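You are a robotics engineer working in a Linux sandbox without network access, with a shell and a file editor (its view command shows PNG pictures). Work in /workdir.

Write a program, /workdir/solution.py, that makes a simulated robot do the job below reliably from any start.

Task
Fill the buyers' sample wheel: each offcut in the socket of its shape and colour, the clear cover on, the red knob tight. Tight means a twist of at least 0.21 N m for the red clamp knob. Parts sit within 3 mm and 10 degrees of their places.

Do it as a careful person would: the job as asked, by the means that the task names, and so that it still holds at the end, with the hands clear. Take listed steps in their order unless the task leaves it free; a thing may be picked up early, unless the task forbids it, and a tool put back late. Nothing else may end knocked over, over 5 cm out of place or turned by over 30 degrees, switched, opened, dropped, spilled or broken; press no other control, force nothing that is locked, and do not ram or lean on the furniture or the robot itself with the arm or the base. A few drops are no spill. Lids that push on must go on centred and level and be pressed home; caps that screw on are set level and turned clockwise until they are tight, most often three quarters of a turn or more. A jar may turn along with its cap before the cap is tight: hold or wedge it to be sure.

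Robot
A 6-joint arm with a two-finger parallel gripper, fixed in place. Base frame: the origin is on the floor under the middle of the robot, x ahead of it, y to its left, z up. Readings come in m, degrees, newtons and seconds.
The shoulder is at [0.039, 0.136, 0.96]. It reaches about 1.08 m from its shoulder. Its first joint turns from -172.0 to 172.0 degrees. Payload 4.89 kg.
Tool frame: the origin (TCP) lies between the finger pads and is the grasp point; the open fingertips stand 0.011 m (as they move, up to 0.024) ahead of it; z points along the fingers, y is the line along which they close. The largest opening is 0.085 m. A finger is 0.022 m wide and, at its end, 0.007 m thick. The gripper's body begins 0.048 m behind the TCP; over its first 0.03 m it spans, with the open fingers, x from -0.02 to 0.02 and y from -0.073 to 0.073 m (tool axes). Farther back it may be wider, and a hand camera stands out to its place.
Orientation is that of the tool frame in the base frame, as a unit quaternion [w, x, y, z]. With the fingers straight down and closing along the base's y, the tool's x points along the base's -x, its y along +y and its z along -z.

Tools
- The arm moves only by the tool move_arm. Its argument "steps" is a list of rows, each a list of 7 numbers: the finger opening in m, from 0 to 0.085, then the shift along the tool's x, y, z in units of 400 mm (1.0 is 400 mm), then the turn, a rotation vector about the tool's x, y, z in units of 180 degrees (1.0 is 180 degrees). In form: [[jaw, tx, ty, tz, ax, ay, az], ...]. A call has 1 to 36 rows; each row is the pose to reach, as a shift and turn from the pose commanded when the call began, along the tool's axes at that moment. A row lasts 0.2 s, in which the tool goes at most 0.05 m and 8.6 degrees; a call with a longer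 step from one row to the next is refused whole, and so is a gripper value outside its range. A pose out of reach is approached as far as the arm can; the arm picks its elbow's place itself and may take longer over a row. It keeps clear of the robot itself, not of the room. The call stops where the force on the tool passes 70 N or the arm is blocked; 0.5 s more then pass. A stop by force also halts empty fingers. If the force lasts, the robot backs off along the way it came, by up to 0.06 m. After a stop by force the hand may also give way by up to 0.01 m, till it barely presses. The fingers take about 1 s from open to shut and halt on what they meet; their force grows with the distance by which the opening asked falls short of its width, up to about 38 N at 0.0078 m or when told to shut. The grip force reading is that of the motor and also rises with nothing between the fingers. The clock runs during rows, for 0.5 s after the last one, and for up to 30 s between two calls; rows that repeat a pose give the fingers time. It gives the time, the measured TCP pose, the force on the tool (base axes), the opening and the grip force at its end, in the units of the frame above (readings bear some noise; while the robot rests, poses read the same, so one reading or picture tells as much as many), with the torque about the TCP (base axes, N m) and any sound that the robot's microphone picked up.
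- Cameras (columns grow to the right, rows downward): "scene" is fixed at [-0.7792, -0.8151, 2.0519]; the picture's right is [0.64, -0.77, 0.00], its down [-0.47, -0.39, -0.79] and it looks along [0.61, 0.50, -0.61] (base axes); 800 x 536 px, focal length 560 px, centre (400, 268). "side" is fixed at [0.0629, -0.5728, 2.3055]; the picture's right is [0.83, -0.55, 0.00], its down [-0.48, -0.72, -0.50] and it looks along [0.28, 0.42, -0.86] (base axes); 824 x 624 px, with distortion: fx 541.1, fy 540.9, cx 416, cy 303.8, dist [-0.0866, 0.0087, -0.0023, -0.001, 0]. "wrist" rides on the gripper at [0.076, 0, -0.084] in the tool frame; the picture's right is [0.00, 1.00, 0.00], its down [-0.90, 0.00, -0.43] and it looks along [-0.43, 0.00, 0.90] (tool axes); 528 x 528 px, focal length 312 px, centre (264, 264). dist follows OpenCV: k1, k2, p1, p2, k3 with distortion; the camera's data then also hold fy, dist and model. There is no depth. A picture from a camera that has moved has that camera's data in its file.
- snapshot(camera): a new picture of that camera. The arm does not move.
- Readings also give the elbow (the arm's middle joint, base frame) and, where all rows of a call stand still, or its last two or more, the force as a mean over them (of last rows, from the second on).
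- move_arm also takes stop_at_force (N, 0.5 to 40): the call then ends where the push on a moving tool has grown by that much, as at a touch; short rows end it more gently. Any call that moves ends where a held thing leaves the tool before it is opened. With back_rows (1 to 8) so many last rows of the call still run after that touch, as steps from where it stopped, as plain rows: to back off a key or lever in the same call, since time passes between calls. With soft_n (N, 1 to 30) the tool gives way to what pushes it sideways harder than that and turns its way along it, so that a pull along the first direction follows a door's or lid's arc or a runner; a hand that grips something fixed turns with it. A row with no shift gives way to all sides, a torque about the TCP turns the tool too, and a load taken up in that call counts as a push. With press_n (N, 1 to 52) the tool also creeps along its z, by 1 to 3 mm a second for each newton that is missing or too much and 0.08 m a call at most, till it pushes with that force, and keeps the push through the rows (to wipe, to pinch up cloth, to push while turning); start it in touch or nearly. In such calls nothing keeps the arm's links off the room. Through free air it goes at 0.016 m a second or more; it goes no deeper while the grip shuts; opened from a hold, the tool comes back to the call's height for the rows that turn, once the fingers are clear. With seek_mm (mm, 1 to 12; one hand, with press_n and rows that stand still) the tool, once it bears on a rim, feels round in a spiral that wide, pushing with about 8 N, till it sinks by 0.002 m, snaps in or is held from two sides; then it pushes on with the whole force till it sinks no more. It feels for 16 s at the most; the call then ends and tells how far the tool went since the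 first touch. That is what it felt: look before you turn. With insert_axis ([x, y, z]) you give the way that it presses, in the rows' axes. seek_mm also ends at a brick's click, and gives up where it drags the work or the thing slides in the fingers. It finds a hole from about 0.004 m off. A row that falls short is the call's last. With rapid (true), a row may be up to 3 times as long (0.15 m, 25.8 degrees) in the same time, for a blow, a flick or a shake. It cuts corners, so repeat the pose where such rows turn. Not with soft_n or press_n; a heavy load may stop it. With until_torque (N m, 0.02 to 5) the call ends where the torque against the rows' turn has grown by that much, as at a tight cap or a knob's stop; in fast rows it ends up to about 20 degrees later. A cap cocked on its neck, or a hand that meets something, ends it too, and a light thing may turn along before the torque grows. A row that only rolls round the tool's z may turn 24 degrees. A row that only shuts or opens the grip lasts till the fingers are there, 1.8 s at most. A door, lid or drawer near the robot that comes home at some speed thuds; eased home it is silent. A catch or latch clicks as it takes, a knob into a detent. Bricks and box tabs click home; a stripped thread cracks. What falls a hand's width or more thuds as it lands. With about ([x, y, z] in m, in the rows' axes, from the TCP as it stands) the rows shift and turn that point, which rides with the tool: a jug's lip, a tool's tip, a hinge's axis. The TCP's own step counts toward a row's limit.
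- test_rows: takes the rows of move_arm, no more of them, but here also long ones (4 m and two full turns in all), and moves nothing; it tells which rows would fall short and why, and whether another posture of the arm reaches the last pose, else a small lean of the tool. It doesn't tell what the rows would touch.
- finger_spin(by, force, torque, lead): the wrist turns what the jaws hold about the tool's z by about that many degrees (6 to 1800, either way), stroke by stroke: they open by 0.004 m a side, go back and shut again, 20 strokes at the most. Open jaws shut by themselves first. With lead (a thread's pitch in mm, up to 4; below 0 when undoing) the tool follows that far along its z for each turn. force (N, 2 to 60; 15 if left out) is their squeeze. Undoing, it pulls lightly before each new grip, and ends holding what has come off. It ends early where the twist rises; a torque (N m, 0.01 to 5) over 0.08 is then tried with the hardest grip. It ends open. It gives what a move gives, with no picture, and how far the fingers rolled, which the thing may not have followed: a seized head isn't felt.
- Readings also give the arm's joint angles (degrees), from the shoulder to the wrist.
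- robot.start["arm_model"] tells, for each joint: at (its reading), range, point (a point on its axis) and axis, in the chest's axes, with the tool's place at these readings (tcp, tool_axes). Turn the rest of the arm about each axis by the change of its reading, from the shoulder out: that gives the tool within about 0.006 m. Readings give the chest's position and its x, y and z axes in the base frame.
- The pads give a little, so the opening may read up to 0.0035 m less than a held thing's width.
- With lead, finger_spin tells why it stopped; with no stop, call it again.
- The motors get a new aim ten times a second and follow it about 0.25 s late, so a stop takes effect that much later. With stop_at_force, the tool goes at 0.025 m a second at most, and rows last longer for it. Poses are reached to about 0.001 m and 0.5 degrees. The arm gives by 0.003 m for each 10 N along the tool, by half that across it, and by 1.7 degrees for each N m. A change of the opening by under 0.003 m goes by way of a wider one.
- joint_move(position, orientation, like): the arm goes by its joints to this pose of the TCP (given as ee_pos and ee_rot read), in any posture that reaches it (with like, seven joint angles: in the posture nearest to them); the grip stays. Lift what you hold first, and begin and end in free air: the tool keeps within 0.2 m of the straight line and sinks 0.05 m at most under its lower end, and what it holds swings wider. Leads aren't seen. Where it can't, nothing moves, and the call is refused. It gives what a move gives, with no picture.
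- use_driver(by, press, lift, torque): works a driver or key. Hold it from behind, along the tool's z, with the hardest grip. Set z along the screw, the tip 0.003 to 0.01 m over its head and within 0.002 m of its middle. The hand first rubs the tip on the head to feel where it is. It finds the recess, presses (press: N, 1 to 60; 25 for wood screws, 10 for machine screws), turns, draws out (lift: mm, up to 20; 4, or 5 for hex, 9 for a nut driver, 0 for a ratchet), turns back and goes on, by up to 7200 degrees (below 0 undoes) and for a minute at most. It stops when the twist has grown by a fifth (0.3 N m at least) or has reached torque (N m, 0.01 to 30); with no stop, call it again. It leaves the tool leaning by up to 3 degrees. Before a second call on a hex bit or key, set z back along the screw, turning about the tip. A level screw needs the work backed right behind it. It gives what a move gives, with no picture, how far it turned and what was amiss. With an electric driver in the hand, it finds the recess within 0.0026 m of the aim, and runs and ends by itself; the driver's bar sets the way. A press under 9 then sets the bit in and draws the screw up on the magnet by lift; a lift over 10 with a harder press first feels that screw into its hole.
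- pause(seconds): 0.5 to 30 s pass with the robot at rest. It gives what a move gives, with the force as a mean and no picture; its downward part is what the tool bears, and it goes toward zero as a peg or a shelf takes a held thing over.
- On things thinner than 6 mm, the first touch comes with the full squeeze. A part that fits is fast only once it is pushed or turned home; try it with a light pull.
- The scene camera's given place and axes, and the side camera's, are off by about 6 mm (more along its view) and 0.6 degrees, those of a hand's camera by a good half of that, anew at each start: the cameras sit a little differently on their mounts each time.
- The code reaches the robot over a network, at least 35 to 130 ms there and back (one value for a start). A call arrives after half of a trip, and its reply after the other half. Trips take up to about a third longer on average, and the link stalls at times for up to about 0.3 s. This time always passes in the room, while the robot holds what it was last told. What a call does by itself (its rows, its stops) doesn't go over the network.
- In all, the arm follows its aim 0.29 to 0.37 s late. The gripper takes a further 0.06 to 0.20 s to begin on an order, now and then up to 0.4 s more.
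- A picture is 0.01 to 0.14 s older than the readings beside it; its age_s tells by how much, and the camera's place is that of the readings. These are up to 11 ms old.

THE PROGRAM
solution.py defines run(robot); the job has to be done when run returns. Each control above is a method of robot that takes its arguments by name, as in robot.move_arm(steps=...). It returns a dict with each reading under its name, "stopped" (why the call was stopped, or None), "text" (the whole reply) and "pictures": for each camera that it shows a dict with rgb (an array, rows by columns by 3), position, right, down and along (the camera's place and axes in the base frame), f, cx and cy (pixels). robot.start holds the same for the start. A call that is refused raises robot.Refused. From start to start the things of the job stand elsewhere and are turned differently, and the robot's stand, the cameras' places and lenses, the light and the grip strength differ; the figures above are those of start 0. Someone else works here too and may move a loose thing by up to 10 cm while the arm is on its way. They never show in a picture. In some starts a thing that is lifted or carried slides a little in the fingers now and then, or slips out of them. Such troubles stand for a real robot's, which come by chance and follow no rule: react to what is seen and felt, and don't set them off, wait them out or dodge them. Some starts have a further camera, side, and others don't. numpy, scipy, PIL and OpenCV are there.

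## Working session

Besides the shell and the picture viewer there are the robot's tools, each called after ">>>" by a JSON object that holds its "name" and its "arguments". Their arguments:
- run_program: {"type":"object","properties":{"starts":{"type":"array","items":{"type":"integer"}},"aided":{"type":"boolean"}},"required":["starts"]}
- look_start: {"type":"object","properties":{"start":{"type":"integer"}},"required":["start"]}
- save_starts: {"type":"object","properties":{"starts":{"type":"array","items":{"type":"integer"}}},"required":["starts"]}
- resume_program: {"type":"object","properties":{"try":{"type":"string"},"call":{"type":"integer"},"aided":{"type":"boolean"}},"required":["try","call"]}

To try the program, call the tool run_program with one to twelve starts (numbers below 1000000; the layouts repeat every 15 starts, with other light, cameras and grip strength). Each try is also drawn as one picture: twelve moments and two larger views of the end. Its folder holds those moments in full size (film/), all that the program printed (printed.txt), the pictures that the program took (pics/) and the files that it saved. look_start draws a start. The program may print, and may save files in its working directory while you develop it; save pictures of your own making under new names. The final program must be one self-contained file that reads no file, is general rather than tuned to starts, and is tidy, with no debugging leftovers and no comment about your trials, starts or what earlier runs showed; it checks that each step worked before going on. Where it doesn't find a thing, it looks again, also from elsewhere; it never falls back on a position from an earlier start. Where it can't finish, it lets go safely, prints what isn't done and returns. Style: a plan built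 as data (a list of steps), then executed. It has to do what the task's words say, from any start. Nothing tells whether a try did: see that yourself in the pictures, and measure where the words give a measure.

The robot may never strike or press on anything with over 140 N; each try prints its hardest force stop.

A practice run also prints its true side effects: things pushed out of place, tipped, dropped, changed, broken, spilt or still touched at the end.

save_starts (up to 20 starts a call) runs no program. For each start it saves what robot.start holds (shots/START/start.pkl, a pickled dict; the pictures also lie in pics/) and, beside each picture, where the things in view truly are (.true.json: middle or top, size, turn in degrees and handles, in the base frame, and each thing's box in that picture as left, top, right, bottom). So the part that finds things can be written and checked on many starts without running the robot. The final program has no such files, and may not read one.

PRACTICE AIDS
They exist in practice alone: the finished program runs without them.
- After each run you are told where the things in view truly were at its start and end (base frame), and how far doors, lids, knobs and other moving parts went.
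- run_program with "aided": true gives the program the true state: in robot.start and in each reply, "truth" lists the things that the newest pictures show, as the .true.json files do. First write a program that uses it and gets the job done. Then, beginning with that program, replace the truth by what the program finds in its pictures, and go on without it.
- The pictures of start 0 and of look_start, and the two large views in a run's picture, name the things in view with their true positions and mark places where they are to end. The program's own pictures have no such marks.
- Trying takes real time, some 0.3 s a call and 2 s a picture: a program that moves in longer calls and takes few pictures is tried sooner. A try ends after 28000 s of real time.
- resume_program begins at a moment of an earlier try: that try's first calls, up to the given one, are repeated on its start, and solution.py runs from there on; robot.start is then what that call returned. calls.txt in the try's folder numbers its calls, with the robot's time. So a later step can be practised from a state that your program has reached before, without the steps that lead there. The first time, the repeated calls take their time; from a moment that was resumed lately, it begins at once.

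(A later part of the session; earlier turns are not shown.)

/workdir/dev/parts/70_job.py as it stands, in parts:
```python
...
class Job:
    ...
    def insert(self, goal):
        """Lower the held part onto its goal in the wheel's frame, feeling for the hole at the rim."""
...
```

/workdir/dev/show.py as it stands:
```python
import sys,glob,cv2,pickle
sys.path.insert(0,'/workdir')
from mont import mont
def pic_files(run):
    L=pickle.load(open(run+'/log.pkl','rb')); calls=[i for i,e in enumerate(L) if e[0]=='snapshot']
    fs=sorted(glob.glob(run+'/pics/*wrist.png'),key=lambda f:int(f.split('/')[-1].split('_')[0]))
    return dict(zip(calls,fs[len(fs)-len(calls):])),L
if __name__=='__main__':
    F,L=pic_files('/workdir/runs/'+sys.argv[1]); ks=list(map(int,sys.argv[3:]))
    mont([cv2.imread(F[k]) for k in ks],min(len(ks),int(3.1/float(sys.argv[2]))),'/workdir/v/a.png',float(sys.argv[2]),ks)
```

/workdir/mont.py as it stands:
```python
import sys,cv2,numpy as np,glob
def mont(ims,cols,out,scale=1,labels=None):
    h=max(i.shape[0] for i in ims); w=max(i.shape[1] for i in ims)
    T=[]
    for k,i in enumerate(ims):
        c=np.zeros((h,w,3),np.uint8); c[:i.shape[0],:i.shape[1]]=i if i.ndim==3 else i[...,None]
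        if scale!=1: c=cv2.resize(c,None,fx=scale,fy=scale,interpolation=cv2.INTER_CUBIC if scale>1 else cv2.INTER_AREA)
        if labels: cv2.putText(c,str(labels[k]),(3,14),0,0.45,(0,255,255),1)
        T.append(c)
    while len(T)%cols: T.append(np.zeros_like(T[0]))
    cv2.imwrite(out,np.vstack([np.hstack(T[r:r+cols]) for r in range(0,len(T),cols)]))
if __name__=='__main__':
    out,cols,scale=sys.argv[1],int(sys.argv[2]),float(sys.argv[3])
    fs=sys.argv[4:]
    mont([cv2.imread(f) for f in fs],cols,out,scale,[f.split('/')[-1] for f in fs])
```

>>> {"name": "run_program", "arguments": {"starts": [46,47], "aided": true}}

```text
start 46: the program ran to its end; ended at 1640 s after 737 calls; force stops 0; side effects: none; picture: runs/012_start46/film.png
truly, at the start (base frame, m): sample wheel middle [0.9, -0.271, 0.786], turned -94.0 degrees; brass hexagon middle [1.057, 0.043, 0.76], turned -113.0 degrees; aluminium square middle [0.635, 0.089, 0.76], turned 79.0 degrees; copper round middle [0.958, -0.122, 0.76], turned 72.0 degrees; cast iron pentagon middle [0.707, -0.21, 0.76], turned 128.0 degrees; nylon rod middle [0.739, 0.086, 0.76], turned -151.0 degrees; rusty steel flat middle [0.812, -0.043, 0.764], turned -16.0 degrees; zinc triangle middle [0.875, -0.016, 0.764], turned -44.0 degrees; bakelite oval middle [0.905, -0.119, 0.76], turned -144.0 degrees; lead half round middle [0.69, -0.028, 0.76], turned -75.0 degrees; clear cover disc middle [0.894, -0.499, 0.756], turned -90.0 degrees; red clamp knob middle [0.747, -0.46, 0.749], turned -19.0 degrees
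truly, at the end (base frame, m): sample wheel middle [0.9, -0.271, 0.786], turned -94.0 degrees; brass hexagon middle [0.834, -0.267, 0.772], turned -34.0 degrees; aluminium square middle [0.846, -0.31, 0.772], turned -145.0 degrees; copper round middle [0.884, -0.335, 0.772], turned 59.0 degrees; cast iron pentagon middle [0.928, -0.328, 0.772], turned 26.0 degrees; nylon rod middle [0.96, -0.297, 0.772], turned -92.0 degrees; rusty steel flat middle [0.963, -0.252, 0.772], turned 106.0 degrees; zinc triangle middle [0.675, -0.15, 0.751], turned 61.0 degrees; bakelite oval middle [0.892, -0.206, 0.772], turned 6.0 degrees; lead half round middle [0.852, -0.226, 0.772], turned -134.0 degrees; clear cover disc middle [0.894, -0.499, 0.756], turned -90.0 degrees; red clamp knob middle [0.747, -0.46, 0.749], turned -19.0 degrees; offcut tray middle [0.88, 0.03, 0.746], turned -90.0 degrees
the copper round in its socket: the copper round stopped 10 mm short of its seat
the nylon rod in its socket: the nylon rod left the fingers
the lead half round in its socket: the lead half round left the fingers
the bakelite oval in its socket: the bakelite oval left the fingers
the zinc triangle in its socket: the zinc triangle left the fingers
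the zinc triangle in its socket: the zinc triangle left the fingers
the zinc triangle in its socket: the zinc triangle left the fingers
the zinc triangle in its socket: the zinc triangle left the fingers
the zinc triangle in its socket: the zinc triangle left the fingers
the zinc triangle in its socket: the zinc triangle left the fingers
the zinc triangle in its socket: the zinc triangle left the fingers
the zinc triangle in its socket: the zinc triangle left the fingers
not done: the zinc triangle in its socket; all offcuts seen in their sockets; the clear cover on; the red knob on the stud; the red knob tight
cpu 1597 calls 738

start 47: the program ran to its end; ended at 1021 s after 511 calls; force stops 0; side effects: none; picture: runs/012_start47/film.png
truly, at the start (base frame, m): sample wheel middle [0.786, -0.268, 0.786], turned -90.0 degrees; brass hexagon middle [0.873, 0.137, 0.76], turned 139.0 degrees; aluminium square middle [0.944, -0.206, 0.76], turned 164.0 degrees; copper round middle [0.968, 0.06, 0.76], turned 138.0 degrees; cast iron pentagon middle [0.625, -0.289, 0.76], turned -27.0 degrees; nylon rod middle [0.779, -0.087, 0.764], turned -162.0 degrees; rusty steel flat middle [0.607, -0.209, 0.76], turned -38.0 degrees; zinc triangle middle [0.709, -0.015, 0.764], turned 71.0 degrees; bakelite oval middle [0.545, -0.089, 0.76], turned -38.0 degrees; lead half round middle [0.606, 0.061, 0.76], turned -106.0 degrees; clear cover disc middle [0.801, -0.596, 0.756], turned -74.0 degrees; red clamp knob middle [0.512, -0.381, 0.749], turned 112.0 degrees
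truly, at the end (base frame, m): sample wheel middle [0.786, -0.268, 0.786], turned -90.0 degrees; brass hexagon middle [0.72, -0.267, 0.772], turned 90.0 degrees; aluminium square middle [0.739, -0.316, 0.774], turned -140.0 degrees; copper round middle [0.774, -0.332, 0.772], turned -158.0 degrees; cast iron pentagon middle [0.819, -0.324, 0.772], turned -42.0 degrees; nylon rod middle [0.847, -0.29, 0.772], turned -126.0 degrees; rusty steel flat middle [0.847, -0.245, 0.772], turned -69.0 degrees; zinc triangle middle [0.557, -0.14, 0.751], turned 145.0 degrees; bakelite oval middle [0.773, -0.203, 0.772], turned 11.0 degrees; lead half round middle [0.735, -0.227, 0.772], turned -130.0 degrees; clear cover disc middle [0.801, -0.596, 0.756], turned -74.0 degrees; red clamp knob middle [0.512, -0.381, 0.749], turned 112.0 degrees; offcut tray middle [0.78, -0.02, 0.746], turned -90.0 degrees
the nylon rod in its socket: the nylon rod left the fingers
the lead half round in its socket: the lead half round left the fingers
the bakelite oval in its socket: the bakelite oval left the fingers
the zinc triangle in its socket: the zinc triangle left the fingers
the zinc triangle in its socket: the zinc triangle left the fingers
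the zinc triangle in its socket: the zinc triangle left the fingers
the zinc triangle in its socket: the zinc triangle left the fingers
the zinc triangle in its socket: the zinc triangle left the fingers
the zinc triangle in its socket: the zinc triangle left the fingers
the zinc triangle in its socket: the zinc triangle left the fingers
the zinc triangle in its socket: the zinc triangle left the fingers
not done: the zinc triangle in its socket; all offcuts seen in their sockets; the clear cover on; the red knob on the stud; the red knob tight
cpu 862 calls 512
```

```bash
cd /workdir; f=runs/012_start47/trace.txt; n=$(grep -n "INJECT zinc" $f | cut -d: -f1); sed -n "$n,+48p" $f | cut -c1-230
```

```text
INJECT zinc triangle
  #333 move_arm 2  t 517.1 [0.8017, -0.1848, 0.8562] F [0.4, 1.4, 0.4] w 0.0601 0.1 
  #334 move_arm 4  t 519.5 [0.8016, -0.1846, 0.856] F [0.5, 0.2, 0.2] w 0.0 26.1 mean force: [0.12, 0.07, 0.13]
  #335 move_arm 3  t 520.8 [0.8016, -0.1846, 0.856] F [-0.7, -0.8, 0.4] w 0.0 26.2 mean force: [0.24, 0.0, -0.09]
  #336 move_arm 1  t 521.6 [0.8014, -0.1846, 0.8611] F [0.7, 0.2, -0.3] w 0.0 26.3 
PRINT the zinc triangle in its socket: the zinc triangle left the fingers
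  #337 move_arm 1  t 522.5 [0.8013, -0.1844, 0.881] F [0.0, 0.4, 0.6] w 0.0 25.8 
  #338 move_arm 15  t 526.2 [0.7713, -0.176, 0.9349] F [0.4, -0.2, 0.6] w 0.0848 0.1 
  #339 snapshot
  #340 move_arm 12  t 529.4 [0.8006, -0.1743, 0.9383] F [0.3, -0.1, -0.7] w 0.0848 0.1 
  #341 snapshot
  #342 move_arm 12  t 532.6 [0.7877, -0.1835, 0.9372] F [-0.1, 0.1, -1.0] w 0.0848 0.0 
  #343 snapshot
  #344 move_arm 13  t 536.0 [0.795, -0.1946, 0.9373] F [1.1, 0.3, -0.2] w 0.0848 0.0 
  #345 snapshot
fit_wheel sup 0.89 d [ 0.3 -0.6  0. ] rv[ 0.  0. -0.]
is_at zinc tri False m 0.35 d [-0.4 -0.1 14.7] TRUE [0.738, -0.152, 0.751] yaw 94.0 tilt 90
verify zinc tri m 1.15 d [-0.6  0.3 -0. ] [ 737.2 -154.5  746.9] yaw 94.2 tilt 90.0 TRUE [0.738, -0.152, 0.751] yaw 94.0 tilt 90
find_fallen zinc tri m 1.15 [ 737.2 -154.5  746.9] yaw 94.2 tilt 90.0 TRUE [0.738, -0.152, 0.751] yaw 94.0 tilt 90
plan_move zinc triangle NONE
plan_move zinc triangle cost 34 exact 0 w 40.0 o 51.0 lean 26
  #346 move_arm 26  t 571.9 [0.7345, -0.1244, 0.8537] F [-0.5, 0.2, -0.6] w 0.0506 0.1 
  #347 snapshot
verify zinc tri m 0.87 d [ 0.5  0.2 -0. ] [ 737.5 -153.7  746.9] yaw 92.5 tilt 90.0 TRUE [0.738, -0.152, 0.751] yaw 94.0 tilt 90
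verify zinc tri m 0.87 d [ 0.5  0.2 -0. ] [ 737.5 -153.7  746.9] yaw 92.5 tilt 90.0 TRUE [0.738, -0.152, 0.751] yaw 94.0 tilt 90
  #348 move_arm 1  t 573.1 [0.7377, -0.141, 0.8171] F [-0.7, 0.2, 0.5] w 0.0506 0.1 
  #349 snapshot
verify zinc tri m 0.90 d [ 0.2 -0.1 -0. ] [ 737.8 -154.1  746.9] yaw 93.5 tilt 90.0 TRUE [0.738, -0.152, 0.751] yaw 94.0 tilt 90
verify zinc tri m 0.90 d [ 0.2 -0.1 -0. ] [ 737.8 -154.1  746.9] yaw 93.5 tilt 90.0 TRUE [0.738, -0.152, 0.751] yaw 94.0 tilt 90
  #350 move_arm 1  t 574.3 [0.7371, -0.1382, 0.8174] F [-0.4, 1.0, -0.2] w 0.0506 0.2 
  #351 move_arm 9 {'stop_at_force': 4} t 576.8 [0.7366, -0.1394, 0.7775] F [-0.4, 0.8, 1.4] w 0.0506 0.0 
  #352 snapshot
verify zinc tri m 0.83 d [-0.2 -1.3  0. ] [ 737.6 -155.4  747. ] yaw 93.3 tilt 90.0 TRUE [0.738, -0.152, 0.751] yaw 94.0 tilt 90
  #353 move_arm 1  t 577.8 [0.7368, -0.1417, 0.7766] F [-0.1, 0.3, -0.5] w 0.0506 0.1 
  #354 move_arm 1  t 579.7 [0.7368, -0.1417, 0.7767] F [0.3, -0.4, 0.0] w 0.0401 32.5 mean force: [-0.03, 0.17, -0.18]
  #355 snapshot
  #356 move_arm 4  t 581.2 [0.736, -0.143, 0.8422] F [0.2, 1.3, 0.2] w 0.0401 32.5 
  #357 snapshot
find_held d [ 2.2  0.  -7.9] rv[ -0.  -21.6   0. ] m 0.91 [ 736.1 -151.7  820.1] yaw 93.5 tilt 90.0 TRUE [0.737, -0.154, 0.817] yaw 94.0 tilt 90
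  #358 move_arm 12  t 584.8 [0.5645, -0.1413, 0.8354] F [-0.1, -0.5, -0.6] w 0.0401 31.9 
  #359 snapshot
find_held d [-0.2  0.   0. ] rv[ 0.  -1.3 -0. ] m 0.99 [ 563.4 -140.1  811.5] yaw 149.6 tilt 90.2 TRUE [0.564, -0.14, 0.808] yaw 151.0 tilt 90
  #360 move_arm 3  t 586.3 [0.5646, -0.143, 0.7945] F [-0.2, 0.1, -1.7] w 0.0401 32.8 
  #361 move_arm 8 {'stop_at_force': 3} t 587.8 [0.5648, -0.143, 0.7831] F [1.0, -0.3, -0.2] w 0.0401 32.5 stopped in row 5: the force on the tool changed by as much as was asked; the commanded pose now lies on the row's line, as f
  #362 move_arm 1  t 589.1 [0.5648, -0.143, 0.7831] F [0.6, 0.0, 0.2] w 0.0481 0.0 mean force: [-0.04, 0.06, 0.09]
  #363 move_arm 4  t 590.6 [0.5641, -0.1433, 0.8494] F [0.2, 0.2, 0.3] w 0.0481 0.1 
set_down done
plan_move zinc triangle NONE
plan_move zinc triangle cost 31 exact 0 w 21.3 o 36.3 lean 45
```

```bash
cd /workdir; f=runs/012_start46/trace.txt; n=$(grep -n "PRINT the copper" $f | cut -d: -f1); sed -n "$((n-34)),$((n+3))p" $f | cut -c1-260; f=runs/012_start47/trace.txt;  n=$(grep -n "is_at alum" $f | head -1| cut -d: -f1); sed -n "$((n-22)),$((n))p" $f | cut -c1-230
```

```text
  #33 move_arm 1  t 66.1 [0.9596, -0.1223, 0.7812] F [1.0, -0.2, 0.0] w 0.0222 26.8 mean force: [0.23, -0.09, -0.25]
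  #34 snapshot
  #35 move_arm 4  t 67.7 [0.9602, -0.1223, 0.8449] F [0.1, -0.6, -1.4] w 0.0222 26.2 
  #36 move_arm 13  t 71.2 [0.8843, -0.3366, 0.8607] F [0.2, 0.2, -2.0] w 0.0222 26.4 
  #37 snapshot
find_held d [-0.1 -0.   0. ] rv[-0. -0. -0.] m 0.92 [ 884.1 -336.8  839.4] yaw -28.5 tilt 0.2 TRUE [0.883, -0.336, 0.84] yaw 59.0 tilt 0
fit_wheel sup 0.91 d [-0.9 -0.2  0. ] rv[ 0.  0. -0.]
  #38 move_arm 9 {'stop_at_force': 6} t 74.0 [0.8846, -0.3331, 0.82] F [0.0, -0.6, -1.5] w 0.0222 26.9 
  #39 snapshot
find_held d [-0. -0.  0.] rv[ 0. -0.  0.] m 0.78 [ 884.3 -333.3  798.8] yaw -28.5 tilt 0.3 TRUE [0.883, -0.332, 0.799] yaw 59.0 tilt 0
fit_wheel sup 0.63 d [ 0.2 -0.3  0. ] rv[0. 0. 0.]
  #40 move_arm 2 {'stop_at_force': 6} t 75.4 [0.8841, -0.335, 0.8122] F [-0.6, 0.3, -1.2] w 0.0222 26.3 
  #41 snapshot
find_held d [-4.4 -0.   8.5] rv[-0.   4.9 -0. ] m 0.92 [ 889.3 -337.7  782.4] yaw -28.5 tilt 4.7 TRUE [0.883, -0.334, 0.791] yaw 59.0 tilt 0
fit_wheel sup 0.67 d [-0.2  0.1  0. ] rv[ 0.  0. -0.]
  #42 move_arm 3 {'stop_at_force': 6} t 77.0 [0.877, -0.3299, 0.8173] F [-0.2, -0.1, -1.9] w 0.0222 26.8 
  #43 move_arm 5 {'stop_at_force': 6} t 78.6 [0.8764, -0.3309, 0.8079] F [0.7, -0.5, -0.1] w 0.0222 26.6 stopped in row 5: the force on the tool changed by as much as was asked; the commanded pose now lies on the row's line, as far along as the tool got
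  #44 snapshot
find_held d [ 3.5  0.1 -3.9] rv[-0.   0.8 -0. ] m 0.88 [ 880.5 -333.6  782.3] yaw -28.5 tilt 0.9 TRUE [0.877, -0.331, 0.787] yaw 59.0 tilt 4
  #45 move_arm 5 {'press_n': 10, 'seek_mm': 4} t 96.2 [0.8767, -0.3304, 0.8069] F [-0.5, 0.8, 8.4] w 0.0222 26.7 mean force: [-0.03, -0.08, 6.62] / the tool went since the first touch: [-0.0001, 0.0006, -0.0007]
  #46 snapshot
find_held d [ 3.2 -0.  -1.6] rv[0.  6.5 0. ] m 0.91 [ 879.6 -332.4  782.8] yaw -28.0 tilt 7.4 TRUE [0.877, -0.331, 0.786] yaw 59.0 tilt 0
  #47 move_arm 3 {'stop_at_force': 6} t 97.7 [0.8765, -0.3305, 0.806] F [-0.6, -0.9, -0.6] w 0.0222 27.1 stopped in row 3: the force on the tool changed by as much as was asked; the commanded pose now lies on the row's line, as far along as the tool got
  #48 snapshot
find_held d [ 1.   0.  -0.4] rv[-0.   5.7 -0. ] m 0.90 [ 880.7 -333.   781.5] yaw -28.2 tilt 13.0 TRUE [0.877, -0.331, 0.786] yaw 59.0 tilt 6
  #49 move_arm 5 {'press_n': 10, 'seek_mm': 4} t 115.2 [0.8758, -0.3313, 0.806] F [1.5, -0.4, 5.1] w 0.0222 26.5 mean force: [0.14, -0.02, 6.63] / the tool went since the first touch: [-0.0009, -0.0006, -0.0001]
  #50 snapshot
find_held d [-0.1  0.  -0. ] rv[-0. -0. -0.] m 0.90 [ 880.3 -333.8  781.5] yaw -28.5 tilt 12.7 TRUE [0.876, -0.331, 0.786] yaw 59.0 tilt 4
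  #51 move_arm 3 {'stop_at_force': 6} t 116.6 [0.876, -0.3312, 0.8058] F [1.9, -0.9, 0.2] w 0.0222 26.5 stopped in row 3: the force on the tool changed by as much as was asked; the commanded pose now lies on the row's line, as far along as the tool got
  #52 snapshot
find_held d [ 0.1 -0.   0. ] rv[ 0. -0.  0.] m 0.87 [ 880.  -333.8  781.3] yaw -28.5 tilt 13.1 TRUE [0.876, -0.331, 0.786] yaw 59.0 tilt 5
  #53 move_arm 5 {'press_n': 10, 'seek_mm': 4} t 134.2 [0.8754, -0.3317, 0.8057] F [2.4, -1.0, 6.3] w 0.0222 26.8 mean force: [0.11, 0.0, 6.61] / the tool went since the first touch: [-0.0003, -0.0007, -0.0001]
  #54 snapshot
find_held d [-0.2  0.  -0. ] rv[ 0. -0.  0.] m 0.84 [ 879.8 -334.1  781.1] yaw -28.5 tilt 12.9 TRUE [0.875, -0.332, 0.786] yaw 59.0 tilt 4
PRINT the copper round in its socket: the copper round stopped 10 mm short of its seat
  #55 move_arm 4  t 136.0 [0.8756, -0.3308, 0.8754] F [-0.1, 0.6, -0.6] w 0.0222 26.7 
  #56 snapshot
find_held d [-1.8 -0.  -0.1] rv[ 0.  -3.9  0. ] m 0.95 [ 880.2 -333.4  851.2] yaw -28.5 tilt 9.5 TRUE [0.876, -0.331, 0.856] yaw 59.0 tilt 5
  #58 move_arm 1  t 105.6 [0.9431, -0.2091, 0.7823] F [-0.5, -0.7, 0.6] w 0.02 32.5 mean force: [-0.24, 0.09, 0.14]
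  #59 snapshot
  #60 move_arm 4  t 107.1 [0.9436, -0.2081, 0.8492] F [1.2, -0.1, 0.1] w 0.02 32.6 
  #61 move_arm 19  t 111.8 [0.7366, -0.3114, 0.8604] F [0.0, -0.1, -0.9] w 0.02 32.5 
  #62 snapshot
find_held d [-0.  -0.  -0.1] rv[ 0.   0.1 -0. ] m 0.99 [ 735.2 -309.6  838. ] yaw -50.5 tilt 0.2 TRUE [0.734, -0.309, 0.838] yaw -140.0 tilt 1
fit_wheel sup 0.89 d [0.6 0.6 0. ] rv[0.  0.  0.1]
  #63 move_arm 8 {'stop_at_force': 6} t 114.3 [0.7376, -0.3114, 0.8216] F [-0.3, -0.1, 0.1] w 0.02 33.2 
  #64 snapshot
find_held d [-6.1 -0.   8.5] rv[  0.1 -27.3  -0.2] m 1.02 [ 733.1 -305.7  787.3] yaw -50.3 tilt 27.7 TRUE [0.735, -0.309, 0.799] yaw -140.0 tilt 0
fit_wheel sup 0.81 d [-0.2 -0.4  0. ] rv[ 0.   0.  -0.2]
  #65 move_arm 5 {'stop_at_force': 6} t 116.3 [0.7486, -0.3266, 0.8163] F [0.4, -1.0, -0.5] w 0.0195 33.0 
  #66 snapshot
find_held d [-2.5  0.  -2.3] rv[ 0.1 -1.7 -0.1] m 1.04 [ 736.8 -311.7  788.9] yaw -50.5 tilt 1.7 TRUE [0.74, -0.316, 0.797] yaw -141.0 tilt 27
fit_wheel sup 0.97 d [0.2 0.5 0. ] rv[0.  0.  0.2]
  #67 move_arm 1 {'stop_at_force': 6} t 117.5 [0.7479, -0.3254, 0.8155] F [0.2, -0.4, -0.7] w 0.0195 33.3 
  #68 move_arm 5 {'stop_at_force': 6} t 119.4 [0.7482, -0.3256, 0.7955] F [0.3, -1.7, 0.3] w 0.0195 33.0 stopped in row 5: the force on the tool changed by as much as was asked; the commanded pose now lies on the row's line, as fa
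  #69 snapshot
find_held d [ 0.6 -0.   0.1] rv[-0. -0.  0.] m 0.94 [ 735.7 -310.1  769.8] yaw -50.0 tilt 0.7 TRUE [0.74, -0.315, 0.778] yaw -140.0 tilt 28
  #70 move_arm 1  t 120.9 [0.7482, -0.3257, 0.7956] F [0.1, -0.4, -0.5] w 0.0277 0.0 mean force: [0.1, -0.06, -0.02]
  #71 move_arm 1  t 121.8 [0.7482, -0.3256, 0.7956] F [0.0, 0.6, -0.6] w 0.0277 0.0 mean force: [0.14, -0.13, -0.23]
  #72 snapshot
is_at aluminiu True m 0.85 d [-0.1  0.6 14.7] TRUE [0.74, -0.315, 0.774] yaw -140.0 tilt 60
```

```bash
cd /workdir && python - <<'E'
import sys; sys.path.insert(0,'dev')
from show import *
ims=[];lab=[]
for run,ks in (('012_start46',[34,37,39,41,44]),('012_start47',[59,62,64,66,72])):
    F,L=pic_files('/workdir/runs/'+run)
    for k in ks: ims.append(cv2.imread(F[k])[170:430,150:380]); lab.append(k)
mont(ims,5,'v/a.png',1.4,lab)
E
grep -n "is_at" runs/012_start4[67]/trace.txt | cut -c15-170
```

```text
46/trace.txt:135:is_at copper r True m 1.20 d [-0.2 -0.9 15.9] TRUE [0.884, -0.335, 0.772] yaw 59.0 tilt 0
46/trace.txt:172:is_at aluminiu False m 0.58 d [-0.1 -0.1 13.9] TRUE [0.85, -0.315, 0.774] yaw 36.0 tilt 60
46/trace.txt:182:is_at aluminiu False m 0.44 d [-0.  -0.8  8.7] TRUE [0.85, -0.315, 0.774] yaw 36.0 tilt 60
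46/trace.txt:261:is_at aluminiu True m 1.10 d [ 0.1 -0.2 14.3] TRUE [0.846, -0.31, 0.772] yaw -145.0 tilt 0
46/trace.txt:307:is_at brass he False m 0.83 d [ 0.  -0.  14.4] TRUE [0.834, -0.267, 0.772] yaw -34.0 tilt 0
46/trace.txt:317:is_at brass he True m 0.81 d [-0.1 -0.5 15.8] TRUE [0.834, -0.267, 0.772] yaw -34.0 tilt 0
46/trace.txt:357:is_at rusty st True m 1.30 d [ 0.   0.3 13.9] TRUE [0.963, -0.252, 0.772] yaw 106.0 tilt 0
46/trace.txt:464:is_at nylon ro True m 1.09 d [-0.1 -0.3 13.5] TRUE [0.96, -0.297, 0.772] yaw -92.0 tilt 180
46/trace.txt:501:is_at cast iro True m 0.94 d [ 0.1 -0.5 13.3] TRUE [0.928, -0.328, 0.772] yaw 26.0 tilt 0
46/trace.txt:538:is_at lead hal False m 0.57 d [ 0.4 -0.1 12.4] TRUE [0.872, -0.261, 0.759] yaw -106.0 tilt 90
46/trace.txt:709:is_at lead hal True m 1.30 d [-0.   0.4 14.7] TRUE [0.852, -0.226, 0.772] yaw -134.0 tilt 0
46/trace.txt:746:is_at bakelite False m 0.54 d [-0.3 -0.4 10.8] TRUE [0.832, -0.133, 0.748] yaw -8.0 tilt 90
46/trace.txt:850:is_at bakelite True m 1.18 d [ 0.1 -0.5 13.5] TRUE [0.892, -0.206, 0.772] yaw 6.0 tilt 180
46/trace.txt:887:is_at zinc tri False m 0.39 d [-0.4 -0.1 16. ] TRUE [0.89, -0.15, 0.758] yaw -147.0 tilt 109
47/trace.txt:68:is_at copper r True m 1.18 d [ 0.1  0.2 15.5] TRUE [0.774, -0.332, 0.772] yaw -158.0 tilt 0
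47/trace.txt:107:is_at aluminiu True m 0.85 d [-0.1  0.6 14.7] TRUE [0.74, -0.315, 0.774] yaw -140.0 tilt 60
47/trace.txt:144:is_at brass he True m 1.18 d [ 0.1 -0.1 13.9] TRUE [0.72, -0.267, 0.772] yaw 90.0 tilt 0
47/trace.txt:181:is_at rusty st True m 1.24 d [ 0.1 -0.6 14.5] TRUE [0.847, -0.245, 0.772] yaw -69.0 tilt 0
47/trace.txt:286:is_at nylon ro True m 0.68 d [-0.  -0.1 14.6] TRUE [0.847, -0.29, 0.772] yaw -126.0 tilt 0
47/trace.txt:326:is_at cast iro True m 0.96 d [-0.3 -0.2 14.8] TRUE [0.819, -0.324, 0.772] yaw -42.0 tilt 0
47/trace.txt:363:is_at lead hal False m 0.50 d [ 0.1 -0.2 13.6] TRUE [0.654, -0.157, 0.747] yaw -166.0 tilt 90
47/trace.txt:433:is_at lead hal True m 1.32 d [ 0.1  0.5 14. ] TRUE [0.735, -0.227, 0.772] yaw -130.0 tilt 0
47/trace.txt:514:is_at bakelite True m 0.99 d [ 0.1 -0.1 12.8] TRUE [0.773, -0.203, 0.772] yaw 11.0 tilt 0
47/trace.txt:551:is_at zinc tri False m 0.35 d [-0.4 -0.1 14.7] TRUE [0.738, -0.152, 0.751] yaw 94.0 tilt 90
```

View /workdir/v/a.png

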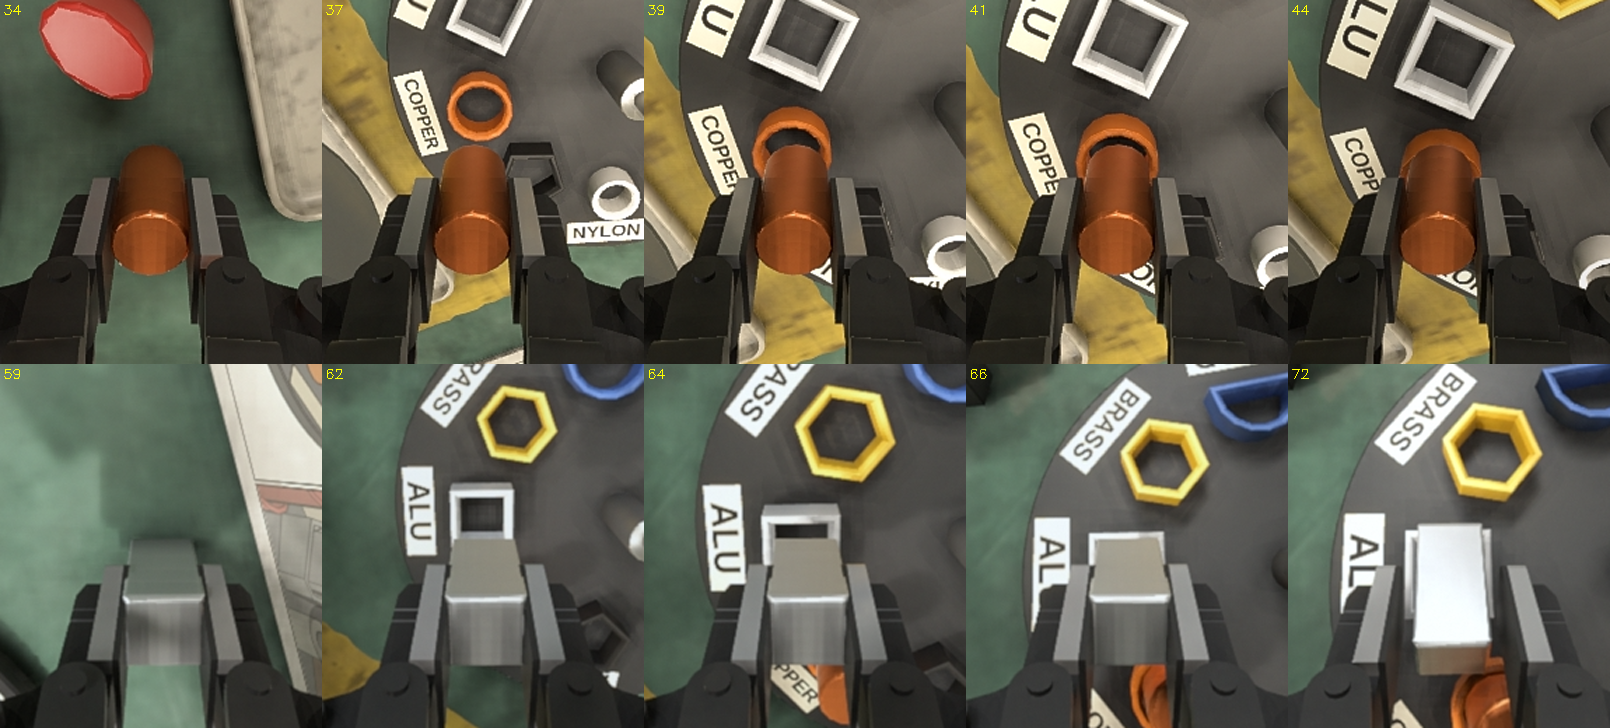

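```bash
cd /workdir && ls dev dev/parts && wc -l dev/parts/* && cat dev/build.sh
```

```text
dev:
__pycache__
all.py
ba.py
build.sh
cal13.pkl
cand.pkl
collect.py
data.py
devrun.py
drops.py
exp_drop.py
exp_inject.py
kin0.py
lib.py
mounts.pkl
parts
parts_v1
show.py
sight.pkl
t1.py
t10.py
t11.py
t12.py
t13.py
t2.py
t20.py
t21.py
t22.py
t23.out
t23.py
t24.py
t3.py
t4.py
t5.py
t6.py
t7.py
t8.py
t9.py

dev/parts:
10_head.py
20_parts.py
30_arm.py
40_view.py
50_find.py
55_fallen.py
60_room.py
70_job.py
  103 dev/parts/10_head.py
   62 dev/parts/20_parts.py
  148 dev/parts/30_arm.py
  263 dev/parts/40_view.py
  180 dev/parts/50_find.py
  143 dev/parts/55_fallen.py
  232 dev/parts/60_room.py
  455 dev/parts/70_job.py
 1586 total
#!/bin/bash
cd /workdir; cat dev/parts/*.py > solution.py
if [ "$1" != final ]; then cat dev/devrun.py >> solution.py; fi
python -c "import ast;ast.parse(open('/workdir/solution.py').read())"; wc -l solution.py
```

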